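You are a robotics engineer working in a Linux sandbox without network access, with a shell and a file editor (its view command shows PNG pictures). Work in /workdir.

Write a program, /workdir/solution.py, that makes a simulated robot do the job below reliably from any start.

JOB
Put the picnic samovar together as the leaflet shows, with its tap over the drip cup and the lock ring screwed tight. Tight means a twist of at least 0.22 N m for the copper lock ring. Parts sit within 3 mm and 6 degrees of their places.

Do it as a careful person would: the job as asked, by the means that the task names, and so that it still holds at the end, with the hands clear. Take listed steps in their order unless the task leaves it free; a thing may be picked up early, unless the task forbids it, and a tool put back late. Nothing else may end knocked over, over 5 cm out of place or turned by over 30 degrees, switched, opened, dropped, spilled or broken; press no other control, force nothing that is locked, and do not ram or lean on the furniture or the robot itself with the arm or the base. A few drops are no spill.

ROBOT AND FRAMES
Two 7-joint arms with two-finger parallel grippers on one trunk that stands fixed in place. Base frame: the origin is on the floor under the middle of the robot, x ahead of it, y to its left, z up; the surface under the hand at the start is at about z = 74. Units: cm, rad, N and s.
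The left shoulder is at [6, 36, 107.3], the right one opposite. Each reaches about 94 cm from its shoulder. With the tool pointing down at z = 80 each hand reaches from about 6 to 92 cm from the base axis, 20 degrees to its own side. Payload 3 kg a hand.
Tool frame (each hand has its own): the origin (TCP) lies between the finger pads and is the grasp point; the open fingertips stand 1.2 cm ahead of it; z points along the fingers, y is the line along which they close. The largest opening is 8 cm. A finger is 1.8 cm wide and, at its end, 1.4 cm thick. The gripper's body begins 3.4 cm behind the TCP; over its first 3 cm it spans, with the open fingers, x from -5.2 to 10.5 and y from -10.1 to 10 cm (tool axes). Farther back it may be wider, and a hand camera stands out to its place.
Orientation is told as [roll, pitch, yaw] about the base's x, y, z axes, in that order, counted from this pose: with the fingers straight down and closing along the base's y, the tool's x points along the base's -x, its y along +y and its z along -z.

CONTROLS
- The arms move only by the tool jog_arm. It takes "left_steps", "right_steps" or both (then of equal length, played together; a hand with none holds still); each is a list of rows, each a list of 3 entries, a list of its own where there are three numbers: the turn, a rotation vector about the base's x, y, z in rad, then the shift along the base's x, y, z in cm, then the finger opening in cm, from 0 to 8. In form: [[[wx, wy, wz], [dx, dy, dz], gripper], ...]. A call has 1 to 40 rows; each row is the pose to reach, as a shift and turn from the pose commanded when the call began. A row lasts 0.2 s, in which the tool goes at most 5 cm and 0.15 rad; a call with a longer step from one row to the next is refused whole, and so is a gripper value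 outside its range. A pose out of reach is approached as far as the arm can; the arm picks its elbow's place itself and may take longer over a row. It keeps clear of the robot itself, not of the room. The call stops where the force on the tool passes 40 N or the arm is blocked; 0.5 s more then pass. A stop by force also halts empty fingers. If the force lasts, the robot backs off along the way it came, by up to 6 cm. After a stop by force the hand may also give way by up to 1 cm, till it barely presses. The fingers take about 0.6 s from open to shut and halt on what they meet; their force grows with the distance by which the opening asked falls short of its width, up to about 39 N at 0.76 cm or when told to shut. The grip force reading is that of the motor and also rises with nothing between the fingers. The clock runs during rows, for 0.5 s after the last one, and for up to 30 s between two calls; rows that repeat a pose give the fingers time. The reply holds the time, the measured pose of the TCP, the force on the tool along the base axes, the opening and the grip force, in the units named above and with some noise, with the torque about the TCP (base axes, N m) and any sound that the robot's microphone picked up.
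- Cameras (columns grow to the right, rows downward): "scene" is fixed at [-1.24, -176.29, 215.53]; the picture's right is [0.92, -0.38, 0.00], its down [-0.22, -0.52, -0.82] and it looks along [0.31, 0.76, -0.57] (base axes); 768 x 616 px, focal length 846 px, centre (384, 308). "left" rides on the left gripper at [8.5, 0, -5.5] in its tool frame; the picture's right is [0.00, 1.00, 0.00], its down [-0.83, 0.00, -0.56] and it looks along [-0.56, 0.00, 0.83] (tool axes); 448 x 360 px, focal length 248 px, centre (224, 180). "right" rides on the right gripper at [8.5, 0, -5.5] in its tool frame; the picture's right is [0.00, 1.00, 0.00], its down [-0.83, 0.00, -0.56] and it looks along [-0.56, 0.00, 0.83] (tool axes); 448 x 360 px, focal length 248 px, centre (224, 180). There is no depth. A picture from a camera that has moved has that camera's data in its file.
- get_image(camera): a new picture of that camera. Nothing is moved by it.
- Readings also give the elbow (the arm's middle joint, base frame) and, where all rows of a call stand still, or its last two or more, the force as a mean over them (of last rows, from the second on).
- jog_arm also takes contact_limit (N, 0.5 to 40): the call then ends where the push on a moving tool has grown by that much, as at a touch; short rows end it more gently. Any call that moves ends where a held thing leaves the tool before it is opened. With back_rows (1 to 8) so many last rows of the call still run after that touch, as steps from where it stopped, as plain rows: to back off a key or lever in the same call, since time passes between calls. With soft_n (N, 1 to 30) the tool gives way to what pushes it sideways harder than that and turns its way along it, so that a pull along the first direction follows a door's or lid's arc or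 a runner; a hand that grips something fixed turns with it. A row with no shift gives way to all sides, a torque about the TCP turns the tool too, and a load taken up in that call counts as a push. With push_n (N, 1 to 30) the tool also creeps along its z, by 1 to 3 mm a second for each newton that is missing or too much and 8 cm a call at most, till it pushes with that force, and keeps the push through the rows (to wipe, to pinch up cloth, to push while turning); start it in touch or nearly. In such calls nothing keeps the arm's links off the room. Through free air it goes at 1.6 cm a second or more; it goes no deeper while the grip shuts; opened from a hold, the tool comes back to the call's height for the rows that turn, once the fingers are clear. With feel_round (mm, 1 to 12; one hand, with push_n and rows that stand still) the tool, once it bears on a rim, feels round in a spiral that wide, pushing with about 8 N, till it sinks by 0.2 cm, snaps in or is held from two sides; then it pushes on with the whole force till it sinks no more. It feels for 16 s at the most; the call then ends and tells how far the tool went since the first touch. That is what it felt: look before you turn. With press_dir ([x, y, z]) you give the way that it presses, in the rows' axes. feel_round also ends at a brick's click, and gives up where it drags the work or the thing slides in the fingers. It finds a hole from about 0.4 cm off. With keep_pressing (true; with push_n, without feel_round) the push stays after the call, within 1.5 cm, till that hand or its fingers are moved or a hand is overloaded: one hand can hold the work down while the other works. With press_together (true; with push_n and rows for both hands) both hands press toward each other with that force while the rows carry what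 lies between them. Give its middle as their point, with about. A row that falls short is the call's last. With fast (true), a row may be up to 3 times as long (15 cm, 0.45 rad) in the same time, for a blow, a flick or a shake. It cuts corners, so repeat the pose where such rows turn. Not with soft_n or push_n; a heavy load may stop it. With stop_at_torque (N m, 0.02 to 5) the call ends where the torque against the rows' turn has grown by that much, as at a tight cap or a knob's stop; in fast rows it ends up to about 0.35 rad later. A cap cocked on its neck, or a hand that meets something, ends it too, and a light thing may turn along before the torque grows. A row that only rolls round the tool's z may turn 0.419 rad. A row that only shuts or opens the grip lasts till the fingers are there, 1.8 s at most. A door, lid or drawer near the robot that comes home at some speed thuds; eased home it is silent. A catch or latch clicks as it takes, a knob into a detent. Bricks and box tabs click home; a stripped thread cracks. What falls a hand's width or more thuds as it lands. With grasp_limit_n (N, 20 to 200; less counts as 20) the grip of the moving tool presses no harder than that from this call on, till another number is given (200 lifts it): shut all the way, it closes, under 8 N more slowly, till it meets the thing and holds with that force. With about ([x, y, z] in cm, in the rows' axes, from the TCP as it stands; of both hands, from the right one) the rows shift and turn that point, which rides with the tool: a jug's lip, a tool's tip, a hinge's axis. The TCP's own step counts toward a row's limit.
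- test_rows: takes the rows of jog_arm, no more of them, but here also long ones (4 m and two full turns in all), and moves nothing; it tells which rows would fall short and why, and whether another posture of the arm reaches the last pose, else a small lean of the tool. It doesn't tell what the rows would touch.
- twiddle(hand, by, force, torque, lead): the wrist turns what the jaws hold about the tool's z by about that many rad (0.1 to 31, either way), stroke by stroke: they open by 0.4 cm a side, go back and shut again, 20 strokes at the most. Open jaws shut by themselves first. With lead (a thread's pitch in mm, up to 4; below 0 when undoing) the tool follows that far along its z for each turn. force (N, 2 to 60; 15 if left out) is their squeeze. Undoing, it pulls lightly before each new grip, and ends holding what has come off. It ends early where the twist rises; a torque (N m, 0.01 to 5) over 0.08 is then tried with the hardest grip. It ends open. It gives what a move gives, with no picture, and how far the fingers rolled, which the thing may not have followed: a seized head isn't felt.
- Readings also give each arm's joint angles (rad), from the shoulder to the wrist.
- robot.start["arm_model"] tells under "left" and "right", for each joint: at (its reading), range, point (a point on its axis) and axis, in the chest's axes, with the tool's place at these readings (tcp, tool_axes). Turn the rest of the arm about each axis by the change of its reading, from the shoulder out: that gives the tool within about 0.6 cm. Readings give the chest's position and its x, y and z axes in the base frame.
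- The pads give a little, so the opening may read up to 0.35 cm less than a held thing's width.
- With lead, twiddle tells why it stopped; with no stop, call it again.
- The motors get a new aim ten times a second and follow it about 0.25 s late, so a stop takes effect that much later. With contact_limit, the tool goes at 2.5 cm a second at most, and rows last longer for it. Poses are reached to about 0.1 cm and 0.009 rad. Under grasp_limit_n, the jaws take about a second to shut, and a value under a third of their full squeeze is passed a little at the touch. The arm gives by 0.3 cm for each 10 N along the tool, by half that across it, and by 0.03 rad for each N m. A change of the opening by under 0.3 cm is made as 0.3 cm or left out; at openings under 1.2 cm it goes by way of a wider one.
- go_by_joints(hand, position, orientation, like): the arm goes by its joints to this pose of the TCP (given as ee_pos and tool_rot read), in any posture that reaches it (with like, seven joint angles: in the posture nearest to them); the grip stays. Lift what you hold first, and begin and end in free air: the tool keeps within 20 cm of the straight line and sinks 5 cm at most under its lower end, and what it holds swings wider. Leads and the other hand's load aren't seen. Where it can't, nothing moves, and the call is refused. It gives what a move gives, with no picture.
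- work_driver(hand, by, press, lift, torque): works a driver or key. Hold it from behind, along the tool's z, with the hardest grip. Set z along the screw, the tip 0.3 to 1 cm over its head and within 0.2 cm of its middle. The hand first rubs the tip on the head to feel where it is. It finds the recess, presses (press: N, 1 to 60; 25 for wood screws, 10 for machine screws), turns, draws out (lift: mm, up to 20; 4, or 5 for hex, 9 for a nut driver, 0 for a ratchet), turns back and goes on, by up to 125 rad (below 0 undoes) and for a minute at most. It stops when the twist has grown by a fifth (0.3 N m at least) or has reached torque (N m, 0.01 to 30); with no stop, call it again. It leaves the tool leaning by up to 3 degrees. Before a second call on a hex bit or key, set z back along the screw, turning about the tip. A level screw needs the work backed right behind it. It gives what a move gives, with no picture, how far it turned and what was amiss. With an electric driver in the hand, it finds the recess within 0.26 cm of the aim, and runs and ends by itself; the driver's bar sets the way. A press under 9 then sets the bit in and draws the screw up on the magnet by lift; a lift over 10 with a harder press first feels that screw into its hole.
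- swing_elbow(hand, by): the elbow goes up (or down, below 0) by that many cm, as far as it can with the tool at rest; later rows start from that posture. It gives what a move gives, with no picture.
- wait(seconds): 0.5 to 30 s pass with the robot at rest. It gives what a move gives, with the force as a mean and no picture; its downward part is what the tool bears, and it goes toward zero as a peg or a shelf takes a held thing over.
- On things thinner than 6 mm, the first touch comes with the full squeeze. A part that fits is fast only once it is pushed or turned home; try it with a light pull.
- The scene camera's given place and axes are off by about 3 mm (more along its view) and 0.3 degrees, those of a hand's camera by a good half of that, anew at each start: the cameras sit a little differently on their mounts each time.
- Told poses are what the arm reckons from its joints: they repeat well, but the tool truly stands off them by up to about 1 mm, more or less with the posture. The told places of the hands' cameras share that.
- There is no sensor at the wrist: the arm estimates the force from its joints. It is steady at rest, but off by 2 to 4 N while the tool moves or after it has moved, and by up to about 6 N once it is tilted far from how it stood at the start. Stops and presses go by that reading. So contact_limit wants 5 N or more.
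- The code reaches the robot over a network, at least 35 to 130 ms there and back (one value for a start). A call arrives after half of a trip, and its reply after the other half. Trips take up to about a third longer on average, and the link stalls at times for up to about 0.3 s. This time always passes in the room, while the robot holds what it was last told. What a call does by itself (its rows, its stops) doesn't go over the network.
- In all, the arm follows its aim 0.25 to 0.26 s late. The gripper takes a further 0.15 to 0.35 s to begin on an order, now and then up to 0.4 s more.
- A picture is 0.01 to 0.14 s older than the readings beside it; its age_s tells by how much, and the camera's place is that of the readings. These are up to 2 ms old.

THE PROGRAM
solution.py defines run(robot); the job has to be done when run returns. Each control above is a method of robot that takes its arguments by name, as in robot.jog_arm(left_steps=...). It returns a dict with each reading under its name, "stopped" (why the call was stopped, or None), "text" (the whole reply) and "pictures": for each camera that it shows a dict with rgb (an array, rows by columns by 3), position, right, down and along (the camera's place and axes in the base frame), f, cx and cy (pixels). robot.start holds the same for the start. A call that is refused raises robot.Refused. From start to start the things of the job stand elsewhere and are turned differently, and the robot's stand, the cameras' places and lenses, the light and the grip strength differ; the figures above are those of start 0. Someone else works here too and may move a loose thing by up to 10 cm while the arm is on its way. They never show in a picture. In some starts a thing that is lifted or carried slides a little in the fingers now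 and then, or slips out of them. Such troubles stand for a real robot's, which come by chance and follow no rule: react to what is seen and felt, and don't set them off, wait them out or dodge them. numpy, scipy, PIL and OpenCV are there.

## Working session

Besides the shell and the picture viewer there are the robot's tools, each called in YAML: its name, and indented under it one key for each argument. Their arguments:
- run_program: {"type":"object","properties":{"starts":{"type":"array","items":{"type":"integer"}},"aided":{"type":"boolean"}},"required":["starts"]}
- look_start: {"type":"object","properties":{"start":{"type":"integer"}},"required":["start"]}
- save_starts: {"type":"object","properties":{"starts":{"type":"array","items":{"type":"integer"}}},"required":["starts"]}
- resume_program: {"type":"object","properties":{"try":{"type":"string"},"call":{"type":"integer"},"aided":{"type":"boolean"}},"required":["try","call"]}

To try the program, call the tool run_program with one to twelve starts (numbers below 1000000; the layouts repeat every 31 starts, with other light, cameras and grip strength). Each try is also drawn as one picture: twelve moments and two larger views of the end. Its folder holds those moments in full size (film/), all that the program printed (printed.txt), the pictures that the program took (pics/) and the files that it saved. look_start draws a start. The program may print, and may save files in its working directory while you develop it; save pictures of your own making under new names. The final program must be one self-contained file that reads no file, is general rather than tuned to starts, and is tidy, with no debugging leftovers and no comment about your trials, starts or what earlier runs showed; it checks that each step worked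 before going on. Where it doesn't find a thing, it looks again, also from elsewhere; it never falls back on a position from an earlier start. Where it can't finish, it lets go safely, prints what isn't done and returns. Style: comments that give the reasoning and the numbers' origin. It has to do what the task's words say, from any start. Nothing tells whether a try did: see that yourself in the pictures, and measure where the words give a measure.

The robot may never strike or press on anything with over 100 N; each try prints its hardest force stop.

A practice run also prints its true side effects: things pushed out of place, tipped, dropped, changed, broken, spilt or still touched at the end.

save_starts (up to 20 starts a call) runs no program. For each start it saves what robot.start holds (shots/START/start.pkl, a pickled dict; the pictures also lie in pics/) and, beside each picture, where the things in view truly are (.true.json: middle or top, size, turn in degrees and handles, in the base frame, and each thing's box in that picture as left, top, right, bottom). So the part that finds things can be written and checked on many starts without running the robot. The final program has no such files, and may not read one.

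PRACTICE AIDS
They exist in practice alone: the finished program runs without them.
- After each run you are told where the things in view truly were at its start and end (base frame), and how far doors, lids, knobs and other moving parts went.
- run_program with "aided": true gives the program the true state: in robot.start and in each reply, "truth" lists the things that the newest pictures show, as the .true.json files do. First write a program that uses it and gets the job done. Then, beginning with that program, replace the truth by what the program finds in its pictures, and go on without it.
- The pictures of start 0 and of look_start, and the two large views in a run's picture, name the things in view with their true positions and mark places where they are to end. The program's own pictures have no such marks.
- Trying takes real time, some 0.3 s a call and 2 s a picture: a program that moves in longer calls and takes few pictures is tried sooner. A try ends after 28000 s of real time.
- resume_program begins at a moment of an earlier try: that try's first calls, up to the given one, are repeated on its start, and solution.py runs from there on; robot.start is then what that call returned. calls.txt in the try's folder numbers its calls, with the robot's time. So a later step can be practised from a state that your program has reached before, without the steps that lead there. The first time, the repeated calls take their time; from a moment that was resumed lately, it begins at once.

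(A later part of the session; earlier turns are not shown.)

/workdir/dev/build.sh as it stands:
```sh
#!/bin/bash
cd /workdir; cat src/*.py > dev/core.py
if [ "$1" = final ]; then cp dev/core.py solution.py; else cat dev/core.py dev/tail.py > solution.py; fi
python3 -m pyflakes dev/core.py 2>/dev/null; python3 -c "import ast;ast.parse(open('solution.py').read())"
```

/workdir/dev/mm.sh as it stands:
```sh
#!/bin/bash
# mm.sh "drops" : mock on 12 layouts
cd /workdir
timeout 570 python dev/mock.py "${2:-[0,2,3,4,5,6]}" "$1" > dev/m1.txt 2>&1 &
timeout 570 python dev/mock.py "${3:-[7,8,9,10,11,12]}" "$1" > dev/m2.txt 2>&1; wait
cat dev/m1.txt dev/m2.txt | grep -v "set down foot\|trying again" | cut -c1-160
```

```bash
cd /workdir && sed -n 1,330p src/g_job.py
```

```text
# ---------------------------------------------------------------- the job

SURE, DOUBTFUL = 0.42, 0.3  # supports: a part's true outline gets 0.5 to 0.9, a wrong one about CHANCE
# Places of the TCP, 30 cm over the table. The first three show all of it; the others look behind things.
LOOKOUTS = [(60, -32), (60, 30), (60, 1), (64, -52), (64, 52), (70, -16), (70, 16), (50, -12), (50, 12)]
TWIST = 0.34  # N m: the 0.22 asked for, and twice the noise of a difference of two readings
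STROKE = 4.1  # rad of the wrist's 5.7, well clear of its stops
ASKEW = np.radians(3)  # a part turned by more is set right: half of what the task allows


class Job:
    def __init__(self, robot):
        self.robot, self.table = robot, Table()
        self.arms = [Arm(robot, side, self.table.traces) for side in ("left", "right")]
        self.site = None    # where the foot was last found to stand well
        self.tight = False  # whether the lock ring has taken its twist

    # ------------------------------------------------------------ getting about

    def travel(self, arm, goal, opening=None):
        """Straight up, across and straight down."""
        way = self.table.route(arm, goal, opening or arm.width)
        if way[0][2, 3] > arm.pose[2, 3] + 0.5:
            arm.move(way[0], step=2.0 if arm.held else 3.0, rest=0)
        arm.move(*way[1:], opening=opening, step=3.0 if arm.held else 4.0, rest=0)
        arm.move(goal, step=2.0)

    def park(self, arm):
        """Takes a hand back to its own side, off the table."""
        place = tool_at((46, 40 * arm.sign, TABLE + 31))
        if np.linalg.norm((place - arm.pose)[:3, 3]) > 3:
            self.travel(arm, place)
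        if arm.swivelled:
            arm.unswivel()

    def other(self, arm):
        return self.arms[arm is self.arms[0]]

    def hover(self, name, plan):
        """Brings the open fingers 5 cm over a part, the other hand being out of the way."""
        self.park(self.other(plan.arm))
        pose = self.table.poses[name]
        place = hovering(name, pose, pose @ plan.grasp, plan.back)
        self.travel(plan.arm, plan.arm.within_reach(place), opening=plan.opening)

    def view_from(self, tool, arm=None):
        """A view with the tool at that pose, or as near it as reach and room allow."""
        arm = arm or self.arms[int(tool[1, 3] < 0)]
        if abs(self.other(arm).pose[1, 3] - tool[1, 3]) < 45:
            self.park(self.other(arm))
        if arm.swivelled:
            self.park(arm)
        tool = arm.within_reach(tool)
        while clearance(skin_of([(PALM, tool), *fingers(tool, 8)], 1.0), self.table.obstacles()) < 2:
            tool = arm.within_reach(shifted(tool, (-0.5, 0, 1)))
        self.travel(arm, tool, opening=8)
        return arm.look()

    def front_view(self, arm):
        """A view from over the drip cup, which shows the foot, the tank and its tap together."""
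        return self.view_from(self.table.poses["foot"] @ tool_at((-13, 0, 27)), arm)

    def circle(self, shape, pose, yaws=(-1.1, 0, 1.1)):
        """Close views of a thing from several sides; from this height it is in the middle of the picture."""
        return [self.view_from(tool_at(carry(pose, shape.middle) + UP * (7 + shape.radius), yaw)) for yaw in yaws]

    # ------------------------------------------------------------ finding things

    def survey(self):
        """Looks over the whole table, from more and more places while something is missing."""
        table, wanted, views, searched = self.table, self.table.due(), [], 0
        trusted = set() if table.poses else set(PARTS)  # before anything has happened, all parts stand upright
        for x, y in LOOKOUTS:
            views.append(self.view_from(tool_at((x, y, TABLE + 30))))
            # The parts' heights go by the trays, so these have to be known first.
            if len(views) >= 3 and (searched or self.find_trays(views)):
                if not searched:
                    self.confirm(views)
                    trusted |= set(table.poses) - {wanted}
                self.find_parts(views, views[searched:])
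                searched = len(views)
                if len(table.poses) == len(PARTS):
                    break
        if not searched:
            raise Mishap("the two trays are nowhere to be seen")
        if "foot" not in table.poses:
            raise Mishap("the foot is nowhere to be seen")
        for name in sorted(set(PARTS) - {"foot", *table.seated}, key=lambda name: -SHAPES[name].radius):
            if name not in trusted or name not in table.poses:
                self.study(name, views)
        if wanted not in table.poses:
            raise Mishap(f"the {wanted} is nowhere to be seen")

    def find_trays(self, views):
        """Tells whether the views show both trays. Their rims are faint and partly hidden, so less support will do."""
        found = [search(view, TRAY, headings(TRAY, np.pi), Table().ground, []) for view in views]
        poses = self.table.trays + [pose for merit, pose in found if merit > DOUBTFUL]
        trays = []
        for seen in sorted((fit(views, TRAY, pose, resting(TRAY, pose, 0.4)) for pose in poses), key=weight)[::-1]:
            if seen.support > DOUBTFUL and all(np.linalg.norm((seen.pose - tray)[:2, 3]) > 26 for tray in trays):
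                trays.append(at_height(seen.pose, TABLE))
        if len(trays) >= 2:
            self.table.trays = trays[:2]
        return len(trays) >= 2

    def confirm(self, views):
        """Finds the samovar again, and forgets the loose parts that are not where they were."""
        table = self.table
        if table.seated:
            shape, pose, others = table.samovar(), table.poses["foot"], table.things(*table.seated)
            seen = fit(views, shape, pose, resting(shape, pose, 0.4), others)
            if seen.support < SURE:
                merit, pose = max((search(view, shape, headings(shape), table.ground, []) for view in views),
                                  key=lambda entry: entry[0])
                if merit > seen.support:
                    seen = fit(views, shape, pose, resting(shape, pose, 0.4), others)
            table.set("foot", at_height(seen.pose, TABLE))
        for name in table.loose():
            pose = table.traces[name] = table.poses.pop(name)
            seen = fit(views, SHAPES[name], pose, resting(SHAPES[name], pose, 0.2), table.things())
            if seen.support > SURE and seen.share > 0.3:
                table.poses[name] = at_height(seen.pose, pose[2, 3])

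    def find_parts(self, views, fresh):
        """Searches the fresh views for missing parts that stand upright, and judges what it finds by all views."""
        table = self.table
        # The large parts come first, so that their edges can't be taken for the small ones'.
        for names in (("foot", "tank", "lid", "pot"), PARTS, PARTS):
            found, others = [], table.things()
            known = {*table.poses, *["key"] * len(table.stands)}  # the key can stand nowhere but in its stand
            for name, view in itertools.product([name for name in names if name not in known], fresh):
                shape, span = (KEY_IN_STAND, np.pi) if name == "key" else (SHAPES[name], 2 * np.pi)
                merit, pose = search(view, shape, headings(shape, span), table.ground, others)
                if merit > SURE:
                    seen = fit(views, shape, pose, resting(shape, pose, 0.2), others)
                    found.append((merit + 2 * seen.support, name, table.grounded(name, seen.pose)))
            for _, name, pose in sorted(found, key=lambda entry: -entry[0]):
                if name not in table.poses and table.possible(name, pose):
                    table.poses[name] = pose
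                    table.stands += [pose] * (name == "key")

    def study(self, name, views):
        """Looks closely at each place where a part may be, till it is found, lying in whatever way.

        These are: where it seems to stand, where it was last known, its seat, where the views show its colour."""
        table, shape = self.table, SHAPES[name]
        guesses = [table.poses.pop(name)] if name in table.poses else []
        if name in table.traces and not (guesses and apart(shape, guesses[0], table.traces[name]) < 2):
            guesses.append(table.grounded(name, table.traces[name]))
        seat = table.seat(name) if name == table.due() else None
        guesses += [seat] * (seat is not None)
        guesses += [frame(at - shape.middle) for at in stray_places(views, shape, table.ground, table.things())[:3]]
        for guess in guesses:
            close, middle, screens = self.circle(shape, guess), carry(guess, shape.middle), table.screens()
            if guess is seat:  # there it lies in front of the samovar, which must not be masked out
                poses = tumbled(close, shape, middle, lambda points: seat[2, 3], [])
            else:
                strays = stray_places(close, shape, table.ground, table.things())
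                places = [middle] + [place for place in strays if np.linalg.norm(place - middle) < 12][:1]
                poses = [pose for place in places for pose in tumbled(close, shape, place, table.level, screens)]
            sightings = [fit(close, shape, pose, adrift(shape, 0.25), screens) for pose in (guess, *poses)]
            # Most parts land upright, and the dark drawer looks much the same upside down.
            for seen in sorted(sightings, key=lambda seen: -weight(seen) * (1 + 0.1 * (tilt_of(seen.pose) < TOPPLED))):
                pose = table.settled(name, seen.pose)
                home = seat is not None and table.imagine(**{name: pose}).in_seat(name)
                # In its seat a part is half hidden and shaded, and touches its neighbours.
                if seen.support > DOUBTFUL if home else seen.support > SURE and table.possible(name, pose, screens):
                    table.poses[name] = pose
                    return

    def locate(self, name, views, slide, load=(), least=DOUBTFUL):
        """Measures a part anew, near where it was last seen. Standing, its height is known better than seen."""
        shape, pose = SHAPES[name], self.table.poses[name]
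        toppled = self.table.toppled(name)
        seen = fit(views, shape, pose, adrift(shape, slide / 2) if toppled else resting(shape, pose, slide),
                   [*self.table.things(name), *load])
        if seen.share > 0.15:  # else it is too well hidden to tell anything
            if seen.support < least:
                raise Mishap(f"the {name} is not where it was")
            self.table.set(name, at_height(seen.pose, pose[2, 3]) if not toppled else seen.pose)
        return seen

    def recognise(self, name, view):
        """Makes sure from close by of what was seen from afar: which part it is, and which way it faces."""
        table = self.table
        seen, others = self.locate(name, [view], 0.35), table.things(name)
        pose = table.poses[name]
        if name in table.seated or table.toppled(name):
            return seen
        if name in ("tank", "pot"):  # a tap in view is worth over 100 points; without it the headings tie
            table.poses[name] = at_height(righted(view, SHAPES[name], seen, others, 50).pose, pose[2, 3])
        for rival in LOOKALIKES * (name in LOOKALIKES):
            if rival != name and rival not in table.seated:
                better = fit([view], SHAPES[rival], pose, resting(SHAPES[rival], pose, 0.5), others)
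                if better.support > seen.support + 0.15:
                    table.poses[rival] = table.grounded(rival, better.pose)
                    del table.poses[name]
                    raise Mishap(f"what was taken for the {name} is the {rival}")
        return seen

    def watch(self, view, names):
        """Makes sure that none of these parts has been moved, as far as they are in full view."""
        for name in names:
            shape, pose = SHAPES[name], self.table.poses[name]
            seen = fit([view], shape, pose, resting(shape, pose, 0.25), self.table.things(name))
            if seen.share > 0.7 and seen.support < CHANCE:
                raise Mishap(f"the {name} is not where it was")

    def locate_held(self, arm, view):
        """Measures the held part anew. Between the pads it mostly slides along them and tips round their axis."""
        shape, expected = SHAPES[arm.held], arm.pose @ arm.grip
        firm, slid = (fit([view], shape, expected, spread, self.table.things(), about=arm.pose)
                      for spread in ([0.06, 0.04, 0.06, 0.005, 0.01, 0.01],
                                     [0.35, 0.05, 0.45, 0.2 / shape.radius, 0.1, 0.04]))
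        # While it sits firmly, its height is known better from where it was taken than by sight.
        seen = firm._replace(pose=at_height(firm.pose, expected[2, 3]))
        if slid.support > firm.support + 0.06 or abs(firm.pose[2, 3] - expected[2, 3]) > 0.25:
            seen = slid
        if seen.support < DOUBTFUL:
            raise Mishap(f"the {arm.held} has shifted in the fingers")
        arm.grip = inverse(arm.pose) @ seen.pose

    # ------------------------------------------------------------ taking and placing

    def take(self, name, goal):
        """Grasps and lifts a part so that it can go to the goal, after moving aside what is in the way."""
        table = self.table
        for _ in range(5):
            plan = table.plan(name, goal, self.arms)
            if not plan.arm:
                self.shift(*table.aside(name, goal, self.arms))
                continue
            self.hover(name, plan)
            expected = table.poses[name]
            seen = self.recognise(name, plan.arm.look())
            if apart(SHAPES[name], expected, table.poses[name]) < 1.0:
                self.grasp(name, plan, max(DOUBTFUL, 0.6 * seen.support))
                self.draw_out(plan.arm)
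                return plan
        raise Mishap(f"the {name} can't be got at")

    def grasp(self, name, plan, least=DOUBTFUL):
        table, arm = self.table, plan.arm

        def over(height):
            return arm.within_reach(shifted(table.poses[name] @ plan.grasp, plan.back * height))

        # Someone may move the part at any time, so it is looked for again just over it and between the fingers.
        for height in (headroom(name, table.poses[name], over(0)) + 0.8, 0):
            if arm.feel(over(height), 8) and arm.pose[2, 3] > over(height + 0.25)[2, 3]:
                raise Mishap(f"the fingers met something over the {name}")
            view = arm.look()
            self.locate(name, [view], 0.1, least=least if height else DOUBTFUL)
        self.watch(view, {"foot", *table.loose()})
        if np.linalg.norm((over(0) - arm.pose)[:3, 3]) > 0.15:
            arm.feel(over(0), 8)
        with contextlib.suppress(Mishap):  # a part that is jammed may set off a force stop, and yet be held
            arm.fingers_to(0)
        narrowest, widest = (plan.width - 0.3, plan.width + 0.3) if plan.usual else (0.2, plan.width + 0.5)
        if not narrowest < arm.width < widest:
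            arm.fingers_to(plan.opening)
            raise Mishap(f"the fingers missed the {name}")
        pose = table.poses[name]
        arm.held, arm.grip, arm.source = name, inverse(arm.pose) @ pose, (pose, arm.pose, plan.opening)
        arm.grip[1, 3] -= (arm.grip @ plan.grasp)[1, 3]  # closing has drawn it to the middle between the pads
        if name not in table.seated:
            del table.poses[name]

    def draw_out(self, arm):
        """Raises the held part slowly out of whatever it stands in: the key's stand is 1.2 cm deep."""
        if arm.held == "drawer":  # it can't rise while it is part way in its slot
            seat = self.table.seat("drawer")
            x, y, _ = (inverse(seat) @ arm.pose @ arm.grip)[:3, 3] - PARTS["drawer"].entry
            if abs(x) < 1 and 0 < y < 8:
                arm.move(shifted(arm.pose, -y * seat[:3, 1]), step=0.5, rest=0)
        arm.move(arm.within_reach(shifted(arm.pose, UP * 1.5)), step=0.7, rest=0)
        if (slide := self.table.way_out(arm)).any():  # from under a handle, say; nor is it to be put back there
            arm.move(arm.within_reach(shifted(arm.pose, slide)), step=0.7, rest=0)
            home, tool, opening = arm.source
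            arm.source = shifted(home, slide), shifted(tool, slide), opening

    def let_go(self, arm, z):
        """Opens the fingers and draws them up; the part settles at that height, and upright if it nearly is."""
        name, pose = arm.held, arm.pose @ arm.grip
        room = headroom(name, pose, arm.pose)
        self.table.set(name, upright(*pose[:2, 3], z, heading_of(pose)) if tilt_of(pose) < 0.4 else at_height(pose, z))
        arm.held = None
        arm.fingers_to(arm.source[2])
        arm.move(shifted(arm.pose, UP * 0.5), arm.within_reach(shifted(arm.pose, UP * (room + 4))), step=1.5)

    def set_down(self, arm, tool, z):
        """Lowers the held part with the tool at that pose, till the ground bears it."""
        arm.move(arm.within_reach(shifted(tool, UP * 1.2)), step=0.7)
        arm.feel(arm.within_reach(shifted(tool, UP * -0.6)), 12 if arm.held == "foot" else 6)  # the foot weighs 13 N
        self.let_go(arm, z)

    def tool_for(self, arm, goal, planned):
        """The tool's pose that gives the held part that pose; the planned one where it can't make up for a tip."""
        tool, others = goal @ inverse(arm.grip), self.table.things(arm.held)
        if self.table.awkwardness(arm, tool, arm.width, others, 2) < np.inf and arm.can_follow(shifted(tool, UP)):
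            return tool
        return planned

    def shift(self, name, spot):
        """Moves a part to another place on the table; a toppled one, with no place given, to where it can stand."""
        table, plan = self.table, self.take(name, spot)
        arm, tool = plan.arm, plan.goal @ inverse(plan.arm.grip)
        if name == "foot":  # it stays between the trays, and passes over their rims at this height
            arm.move(arm.within_reach(shifted(tool, UP * 2.0)), step=1.0)
        else:
            self.travel(arm, arm.within_reach(shifted(tool, UP * 2.5)))
            with contextlib.suppress(Mishap):
                self.locate_held(arm, arm.look())
                tool = self.tool_for(arm, plan.goal, tool)
        self.set_down(arm, tool, plan.goal[2, 3])
        if not plan.usual:
            table.traces[name] = table.poses.pop(name)
            self.study(name, [])
            if name not in table.poses:
                raise Mishap(f"the {name} has rolled away")

    def put_back(self, arm):
        """Sets the held part down where it came from."""
        home, tool, _ = arm.source
        if arm.held not in self.table.seated:
            self.draw_out(arm)
            tool = self.tool_for(arm, home, tool)
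            self.travel(arm, arm.within_reach(shifted(tool, UP * 2.5)))
        self.set_down(arm, tool, home[2, 3])
```

```bash
cd /workdir && sed -n 331,640p src/g_job.py
```

```text
    def put(self, arm, goal):
        """Brings the held part into its seat, measuring both anew on the way down."""
        table, name, part = self.table, arm.held, PARTS[arm.held]
        inward, views = -unit(part.entry), []
        spin = upright(0, 0, 0, heading_of(goal) - heading_of(table.seat(name)))
        # A part that stops on its seat's rim is short by the entry's whole depth; heights are known to 0.15 cm.
        home = np.clip(np.linalg.norm(part.entry) / 3, 0.2, 0.3)
        # The drawer is slid in 0.08 cm over its floor, which is half of its play.
        start, lift = (0.4 * UP, 0 * UP) if part.entry[2] else (0.08 * UP, 0.08 * UP)

        def tool(offset):
            return table.seat(name) @ frame(offset) @ spin @ inverse(arm.grip)

        def way():
            return table.seat(name)[:3, :3] @ inward

        def is_home():
            return (tool(0 * UP) - arm.pose)[:3, 3] @ way() < home

        def measure(slide):
            views.append(arm.look())
            self.locate_held(arm, views[-1])
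            self.locate(part.on, views[-2:], slide, [(SHAPES[name], arm.pose @ arm.grip)])

        self.travel(arm, arm.within_reach(tool(part.entry + 3.5 * UP)))
        measure(0.2)
        for attempt in range(3):
            arm.move(tool(part.entry + 0.9 * UP), step=1.0)
            measure(0.08)
            arm.move(tool(part.entry + start), step=0.5)
            for limit in (6, 10):
                arm.feel(tool(0.6 * inward + lift), limit)
                if is_home():
                    return
            if attempt:
                arm.move(arm.pose, rest=3, push_n=10, feel_round=3, press_dir=way().tolist())
                if is_home():
                    return
            arm.move(tool(part.entry + start), step=0.7, rest=0)
        raise Mishap(f"the {name} does not go into its seat")

    # ------------------------------------------------------------ the leaflet's steps

    def sight_in_seat(self, name, views, depth=0.0):
        """The pose in which the views show a part that should be in its seat, or that much deeper."""
        table, shape = self.table, SHAPES[name]
        self.locate(PARTS[name].on, views, 0.1)
        expected = upright(*(table.seat(name)[:3, 3] - depth * UP), heading_of(table.poses[name]))
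        spread = [0.15, 0.15, 0.15, 0.02, 0.02, 1e-4 if shape.round else 0.4 / shape.radius]
        # Any jolt of the tank may spin the key, and a push of under 1 N at the tap turns the tank.
        spins = {"key": ANY[:12], "tank": np.arange(-2, 3) * 0.1}.get(name, ONE)
        seen = max((fit(views, shape, expected @ upright(0, 0, 0, spin), spread, table.things(name)) for spin in spins),
                   key=weight)
        if seen.support < DOUBTFUL:
            raise Mishap(f"the {name} is not to be seen in its seat")
        return seen.pose

    def check_seat(self, name, views):
        """Makes sure that a part sits in its seat; tells by how much it is turned there."""
        table = self.table
        pose = table.poses[name] = self.sight_in_seat(name, views)
        if not table.in_seat(name):
            raise Mishap(f"the {name} sits off its seat")
        table.poses[name] = upright(*pose[:2, 3], table.seat(name)[2, 3], heading_of(pose))
        return heading_of(table.off_seat(name))

    def square(self, name, look):
        """Checks a part in the views that look() gives, and turns it in its seat while it is askew."""
        table = self.table
        for turns_left in (3, 2, 1, 0):
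            askew = self.check_seat(name, look())
            if abs(askew) < ASKEW * (1 if turns_left else 2):
                return
            plan = table.plan(name, table.poses[name], self.arms)
            if turns_left and plan.arm:
                self.hover(name, plan)
                self.grasp(name, plan)
                axis = frame((plan.arm.pose @ plan.arm.grip)[:3, 3])
                plan.arm.move(axis @ upright(0, 0, 0, -askew) @ inverse(axis) @ plan.arm.pose, step=0.5)
                self.let_go(plan.arm, table.seat(name)[2, 3])
            elif turns_left and name == "key":
                self.sweep_key(np.sign(askew))
        raise Mishap(f"the {name} stays askew")

    def sweep_key(self, side):
        """Brings round a key that is turned by over 0.7 rad, where the palm would meet the tank in grasping it.

        The shut fingertips pass 0.85 cm in front of its axis, toward that side, and take the bow's front edge
        along till it is within 0.5 rad of square. At this lean their corner is 1.33 cm ahead of the TCP."""
        table = self.table
        start, end = (table.seat("key") @ tool_at((-0.85 - 1.33, side * y, 4.6), pitch=-0.45) for y in (-3, 1))
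        arm = min(self.arms, key=lambda arm: table.awkwardness(arm, start, 0, table.things(), 0))
        self.park(self.other(arm))
        self.travel(arm, start @ frame((0, 0, -4)), opening=0)
        for pose in (start, end):
            if arm.feel(pose):
                raise Mishap("the fingers met something beside the key")
        arm.move(end @ frame((0, 0, -4)), step=1.5)

    def inspect(self, name, arm):
        """The key's thin bow shows its heading only from the side; the tank's shows best beside the foot's."""
        if name == "key":
            self.square(name, lambda: self.circle(SHAPES[name], self.table.poses[name], (-1, 1)))
        elif name == "tank":
            self.square(name, lambda: [self.front_view(arm)])
        elif name == "pot":
            self.square(name, lambda: self.circle(SHAPES[name], self.table.poses[name], [0]))
        else:
            self.check_seat(name, [arm.look()] if arm else self.circle(SHAPES[name], self.table.poses[name], [0]))

    def stand_foot(self):
        """Shifts the foot, if it stands where the hands would lack room or reach."""
        table = self.table
        if self.site is None or apart(SHAPES["foot"], self.site, table.poses["foot"]) > 1.5:
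            site = table.site(self.arms)
            if apart(SHAPES["foot"], site, table.poses["foot"]) > 0.5:
                self.shift("foot", site)
                arm = min(self.arms, key=lambda arm: np.linalg.norm((arm.pose - site)[:2, 3]))
                self.locate("foot", [self.front_view(arm)], 0.3)
            self.site = table.poses["foot"]

    def stand_up(self, name):
        """Sets a toppled part upright. One that lies upside down needs a first round to get onto its side."""
        for _ in range(4):
            if not self.table.toppled(name):
                return
            self.shift(name, None)
        raise Mishap(f"the {name} won't stand up")

    def assemble(self, name):
        table, arm = self.table, None
        if PARTS[name].on not in (None, *table.seated):
            self.assemble(PARTS[name].on)
        if name not in table.poses:
            self.survey()
        if "tank" not in table.seated:  # till then the foot can still be taken by its socket
            self.stand_foot()
        if name != "foot":
            if not (table.in_seat(name) and (name == "key" or abs(heading_of(table.off_seat(name))) < 0.3)):
                if name != "key":  # which hardly stands by itself, and goes from where it lies into the tap
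                    self.stand_up(name)
                plan = self.take(name, table.seat(name))
                arm = plan.arm
                self.put(arm, plan.goal)
                self.let_go(arm, table.seat(name)[2, 3])
            self.inspect(name, arm)
        table.seated.append(name)

    def hold_tank(self, arm, grasp):
        """Takes the tank by the handle on this arm's side, and turns its tap over the cup."""
        table = self.table
        self.travel(arm, table.poses["tank"] @ grasp @ frame((0, 0, -6)), opening=8)
        self.locate("tank", [arm.look()], 0.25)
        tool = table.poses["tank"] @ grasp
        arm.move(tool @ frame((0, 0, -3)), step=1.5, rest=0)
        if arm.feel(tool, 8) and np.linalg.norm((tool - arm.pose)[:3, 3]) > 0.6:
            raise Mishap("the fingers met something at the tank's handle")
        arm.fingers_to(HANDLE_LENGTH - 0.36)  # which presses with about 19 N
        if abs(arm.width - HANDLE_LENGTH) > 0.2:
            raise Mishap("the fingers missed the tank's handle")
        # Under the ring's twist the arm and the pads will give by about 0.015 rad, clockwise.
        square = upright(*table.poses["tank"][:3, 3], heading_of(table.poses["foot"]) + 0.015)
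        arm.move(square @ grasp, step=0.3)
        table.set("tank", square)

    def free_tank(self, arm):
        arm.fingers_to(8)
        arm.move(arm.pose @ frame((0, 0, -6)), step=1.5, rest=0)
        self.park(arm)

    def twist(self, arm):
        """Winds the ring a little farther and lets go; tells by how much the wrist's torque fell with that."""
        arm.move(arm.pose @ upright(0, 0, 0, 0.06), step=0.3, rest=3)  # half of it takes up the give of arms and pads
        wound = arm.torque[2]
        arm.fingers_to(6.5)
        return wound - arm.torque[2]

    def screw(self, arm, holder):
        """Turns the ring down in strokes of the wrist, till it takes the twist.

        The lid is a hard stop, and a fast stroke into it would jolt the loose parts out of their seats. So the
        last stroke is slow, and the grip so light that the pads slip by 0.7 N m. The torque that the joints
        tell is off by up to 0.3 N m in motion, so a stop only counts once twist() has borne it out at rest."""
        table, lead, start = self.table, RING_PITCH / (2 * np.pi), 0
        first = arm.bearing(table.poses["ring"]) + arm.sign * np.mean(arm.TWIST) + STROKE / 2

        def tool(angle, height=0.0):
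            return tool_at(table.poses["ring"][:3, 3] + PARTS["ring"].hold + UP * height, first - angle)

        self.travel(arm, arm.within_reach(tool(0, 6)), opening=7.5)
        try:
            self.locate("ring", [arm.look()], 0.1, holder.things())
            arm.move(tool(0, 2), step=1.5)
            arm.feel(tool(0), 8)
            for squeeze in [20] * 12 + [200] * 6:  # the thread's three turns take five strokes; 200 is no limit
                arm.move(arm.pose, opening=0, rest=2, grasp_limit_n=squeeze)
                if abs(arm.width - PARTS["ring"].width) > 0.35:
                    raise Mishap("the fingers missed the lock ring")
                left = table.poses["ring"][2, 3] - table.seat("ring")[2, 3] + RING_TRAVEL
                step, limit = (4.5, 0.5) if left > lead * (STROKE - start + 1) else (1.3, 0.25)
                stroke = [tool(angle, -lead * (angle - start)) for angle in np.linspace(start, STROKE, 5)[1:]]
                stopped = arm.move(*stroke, step=step, stop_at_torque=limit)
                end = first - arm.angles(arm.pose)[0]
                table.poses["ring"] = shifted(table.poses["ring"], -UP * min(lead * (end - start), left))
                if stopped and self.twist(arm) > TWIST:
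                    return
                start = end + 0.06 if end < STROKE - 0.5 else 0
                if not start:
                    arm.fingers_to(6.5)
                    arm.move(*(tool(angle) for angle in np.linspace(end, 0, 5)[1:]), step=4.5)
            raise Mishap("the lock ring does not come tight")
        finally:
            arm.move(arm.pose, opening=7.5, rest=2, grasp_limit_n=200)
            arm.move(shifted(arm.pose, UP * 0.5), arm.within_reach(shifted(arm.pose, UP * 6)), step=1.5)

    def tighten(self):
        """Screws the ring down with one hand, while the other keeps the tank from turning along."""
        table = self.table
        self.check_seat("tank", [self.front_view(None)])
        cost, arm, holder, handle = table.plan_twist(self.arms)
        if cost == np.inf:
            raise Mishap("the hands have no room to turn the lock ring")
        self.park(arm)
        try:
            self.hold_tank(holder, handle)
            self.screw(arm, holder)
        finally:
            self.free_tank(holder)
        if self.sight_in_seat("ring", [arm.look()], RING_TRAVEL)[2, 3] > table.seat("ring")[2, 3] - RING_TRAVEL / 2:
            raise Mishap("the lock ring has not come down on the lid")
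        self.inspect("key", None)  # holding the tank may have shaken it round
        if abs(self.check_seat("tank", [self.front_view(None)])) > ASKEW:
            raise Mishap("the tap has turned away from the cup")

    def review(self):
        """A last look at the whole samovar, from where the hand is well clear of it."""
        table = self.table
        shape, foot = table.samovar(), table.poses["foot"]
        view = self.view_from(foot @ tool_at((-25, 0, 28), pitch=-0.5))
        if fit([view], shape, foot, resting(shape, foot, 0.3), table.things(*PARTS)).support < DOUBTFUL:
            raise Mishap("the samovar no longer looks as it was put together")
        self.watch(view, PARTS)

    # ------------------------------------------------------------ the whole

    def free_hands(self):
        """Sets down what a hand still holds, if need be right where it is, and raises the hands off the work."""
        for arm in self.arms:
            with contextlib.suppress(Mishap):
                if arm.held:
                    self.put_back(arm)
            if arm.held:
                arm.held = None
                with contextlib.suppress(Mishap):
                    arm.feel(at_height(arm.pose, TABLE))
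                arm.fingers_to(min(arm.width + 2, 8))
            with contextlib.suppress(Mishap):
                rise = np.clip(TABLE + 30 - arm.pose[2, 3], 0, 12)
                arm.move(shifted(arm.pose, UP * min(rise, 1)), arm.within_reach(shifted(arm.pose, UP * rise)), step=2.0)

    def take_stock(self):
        """Looks round after a mishap. A pot or cover that fell off may have knocked the loose part that was to bear
        it, so that one's step counts as open again."""
        self.survey()
        name = self.table.due()
        if name in ("pot", "cover") and np.linalg.norm(self.table.off_seat(name)[:3, 3]) > 4:
            self.table.seated.pop()

    def persist(self, step):
        """Does a step; after a mishap it frees the hands, takes stock and tries again."""
        for tries_left in range(5, -1, -1):
            try:
                if tries_left < 5:
                    self.take_stock()
                return step()
            except (Mishap, self.robot.Refused) as mishap:
                print(f"{mishap}; {'trying again' if tries_left else 'giving up'}")
                self.free_hands()
                if not tries_left:
                    raise

    def run(self):
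        for name in PARTS:
            self.persist(functools.partial(self.assemble, name))
            if name == "ring":
                self.persist(self.tighten)
                self.tight = True
        self.review()

    def left_to_do(self):
        steps = [f"placing the {name}" for name in PARTS if name not in self.table.seated]
        return ", ".join(steps + ["tightening the lock ring"] * (not self.tight)) or "the last check"


def run(robot):
    job = Job(robot)
    try:
        job.run()
    except Exception as trouble:  # whatever it is, the hands have to let go safely
        print(f"Not done: {job.left_to_do()} ({trouble})")
        with contextlib.suppress(Mishap, robot.Refused):
            job.free_hands()
            for arm in job.arms:
                job.park(arm)
```

```bash
cd /workdir && sh dev/build.sh && cat dev/tail.py && time sh dev/mm.sh "{}"
```

```text
# ======== development instrumentation (not part of the final program)
import pickle, time, traceback
np.set_printoptions(suppress=True, precision=2, linewidth=220)
_LOG = open("log.txt", "w"); _SHOTS = []; _SPY = []; _TRUTH = {}; _T0 = time.time(); _ST = {"t": 0, "n": 0}
_NAMES={'samovar foot':'foot','ash drawer':'drawer','samovar tank':'tank','iron grate':'grate','samovar ring lid':'lid','tap key':'key','brass drip cup':'cup','samovar crown':'crown','blue china cover':'cover','blue china pot':'pot','copper lock ring':'ring'}
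_OFF={'foot':(4.18,0),'drawer':(0,-1.87),'tank':(2.87,0),'pot':(0,-0.2)}
def _log(*a): print(f"[{_ST['n']:3d} {_ST['t']:5.0f}]", *a, file=_LOG, flush=True)
def _truth(r):
    for o in r.get("truth") or []:
        if o["name"] in _NAMES:
            n=_NAMES[o["name"]]; _TRUTH[n]=(upright(o['centre'][0],o['centre'][1],o['foot_top_z'][0],np.radians(o['yaw']+90))@frame((*_OFF.get(n,(0,0)),0)),o['tilt'],_ST['n'])
def _p(pose): return f"{pose[:3,3]} h{np.degrees(heading_of(pose)):.1f} t{np.degrees(tilt_of(pose)):.1f}"
class _Robot:
    def __init__(s, r): s._r = r; s.start = r.start; s.Refused = r.Refused
    def __getattr__(s, k):
        f = getattr(s._r, k)
        def call(**kw):
            r = f(**kw); _ST["n"] += 1; _ST["t"] = r.get("time", _ST["t"]); _truth(r)
            if k == "test_rows": _log("  test", r["text"][:90].replace("\n", " "))
            elif k != "get_image":
                h = kw.get("hand") or ("left" if "left_steps" in kw else "right")
                extra = [l for l in r["text"].split("\n") if l and not l.startswith(("left", "right", "chest", "time", "stopped"))]
                _log(" ", k[:4], h[0], len(kw.get(h + "_steps", [])), {a: b for a, b in kw.items() if "steps" not in a and a != "hand"} or "", r[h + "_ee_pos"], r[h + "_tool_rot"], "F", r[h + "_contact_force"], "w", r[h + "_width"], r[h + "_gripper_force"], (r["stopped"] or "")[:150], str(extra or "")[:400], *[f"{n}={np.degrees(heading_of(_TRUTH[n][0])):.0f}{_TRUTH[n][0][:3,3]}t{_TRUTH[n][1]}" for n in _SPY if n in _TRUTH and _TRUTH[n][2] == _ST["n"]])
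            return r
        return call
_look = Arm.look
def _mylook(self):
    got = {}; real = self.robot
    class Tap:
        def get_image(_, **kw): got["r"] = real.get_image(**kw); return got["r"]
    self.robot = Tap(); v = _look(self); self.robot = real
    v.index = len(_SHOTS)
    _SHOTS.append(dict(picture=got["r"]["pictures"][self.side], cam=self.side, tool=self.pose.copy(), width=self.width, mount=np.median(self.mounts or [np.zeros(3)], 0), held=self.held, grip=None if self.grip is None else self.grip.copy(), poses={k: p.copy() for k, p in _JOB[0].table.poses.items()}, trays=list(_JOB[0].table.trays), stands=list(_JOB[0].table.stands), seated=list(_JOB[0].table.seated), truth={n: t for n, t in _TRUTH.items() if t[2] == _ST["n"]}, call=_ST["n"], fits=[]))
    _log("  look", v.index, self.side); return v
Arm.look = _mylook
_fit = fit; _QUIET = [0]; _WATCH = []
def fit(views, shape, expected, spread, others=(), about=None):
    seen = _fit(views, shape, expected, spread, others, about)
    if _WATCH and seen.share > 0.2: _WATCH.append(f"{next(n for n, s in SHAPES.items() if s is shape)}:{seen.support:.2f}/{seen.share:.1f}")
    if not _QUIET[0]:
        n = next((n for n, s in SHAPES.items() if s is shape), "tray" if shape is TRAY else "key" if shape is KEY_IN_STAND else "stack")
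        t = _TRUTH.get(n); e = f"ERR {seen.pose[:3,3]-t[0][:3,3]} h{np.degrees(wrap(heading_of(seen.pose)-heading_of(t[0])))*(not shape.round):.1f} tt{t[1]}" if t and t[2] >= _ST["n"] - 1 else ""
        _log(f"    fit {n}{'*' if about is not None else ''} {[v.index for v in views]} s{spread[0]} sup {seen.support:.2f} sh {seen.share:.2f} n{seen.length} {_p(seen.pose)} d{(seen.pose-expected)[:3,3]}", e)
        _SHOTS[views[-1].index]["fits"].append((n, seen.pose, seen.support))
    return seen
def _quiet(f):
    def g(*a, **k):
        _QUIET[0] += 1
        try: r = f(*a, **k)
        finally: _QUIET[0] -= 1
        if f.__name__ == "search" and r[0] > 0.3: _log("    search", next((n for n, s in SHAPES.items() if s is a[1]), "?"), a[0].index, f"{r[0]:.2f}", _p(r[1]))
        return r
    return g
search = _quiet(search); righted = _quiet(righted)
def _wrap(cls, name, show=None):
    f = getattr(cls, name)
    def g(self, *a, **k):
        if not show: _log(name.upper(), *[x if isinstance(x, str) else getattr(x, "side", "") for x in a])
        try: r = f(self, *a, **k)
        except Mishap as e: _log("MISHAP in", name, e); raise
        if show: _log(name.upper(), show(a, r))
        return r
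    setattr(cls, name, g)
for _n in "survey grasp put let_go put_back hold_tank free_tank tighten shift inspect stand_up sweep_key review free_hands".split(): _wrap(Job, _n)
_wrap(Job, "check_seat", lambda a, r: f"{a[0]} off {_JOB[0].table.off_seat(a[0])[:3,3]} askew {np.degrees(r):.1f}")
_study = Job.study
def _mystudy(self, name, views):
    _log("STUDY", name); t0 = time.time(); _study(self, name, views); p = self.table.poses.get(name); t = _TRUTH.get(name)
    _log("STUDIED", name, "NOT FOUND" if p is None else _p(p), f"{time.time()-t0:.0f}s", "TRUE", t and (t[0][:3,3], t[1], t[2]))
Job.study = _mystudy
_watch = Job.watch
def _mywatch(self, view, *a):
    _QUIET[0] += 1; _WATCH[:] = [1]
    try: _watch(self, view, *a)
    finally: _QUIET[0] -= 1; _log("    watch", *_WATCH[1:]); _WATCH[:] = []
Job.watch = _mywatch
_plan = Table.plan
def _myplan(self, name, seat, arms, **k):
    r = _plan(self, name, seat, arms, **k)
    if self is _JOB[0].table: _log(f"PLAN {name} cost {r[0]:.1f} {r[1].side} grasp {r[1].angles(self.poses[name]@r[2])} w{r.width} put {r[1].angles(r.goal@r[2])} goal {_p(r.goal)}" if r[1] else f"PLAN {name} none")
    return r
Table.plan = _myplan
_wrap(Table, "aside", lambda a, r: r[0] + _p(r[1]))
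_wrap(Job, "twist", lambda a, r: round(r, 2))
_wrap(Table, "site", lambda a, r: _p(r))
_wrap(Table, "way_out", lambda a, r: r)
_JOB = [None]; _init = Job.__init__
def _myinit(self, robot): _JOB[0] = self; _init(self, robot)
Job.__init__ = _myinit
_jrun = Job.run
def _myjrun(self):
    try: _jrun(self)
    except Mishap: raise
    except Exception: traceback.print_exc(file=_LOG); print(traceback.format_exc()[-600:]); raise
Job.run = _myjrun
_run = run
def run(robot):
    _truth(robot.start)
    try: _run(_Robot(robot))
    except Exception: traceback.print_exc(file=_LOG); print(traceback.format_exc()[-600:])
    _log("END", round(time.time() - _T0), "s real"); pickle.dump(_SHOTS, open("shots.pkl", "wb")); print("calls", _ST["n"], "time", _ST["t"], "pictures", len(_SHOTS))
0 {} done 243 calls 29 s
2 {} done 242 calls 33 s
3 {} done 241 calls 28 s
4 {} done 243 calls 36 s
5 {} done 222 calls 26 s
6 {} done 238 calls 23 s
7 {} done 240 calls 25 s
8 {} done 239 calls 24 s
9 {} done 241 calls 29 s
10 {} done 239 calls 112 s
11 {} done 242 calls 30 s
12 {} done 239 calls 27 s
real	4m8.377s
user	7m0.976s
sys	0m0.240s
```

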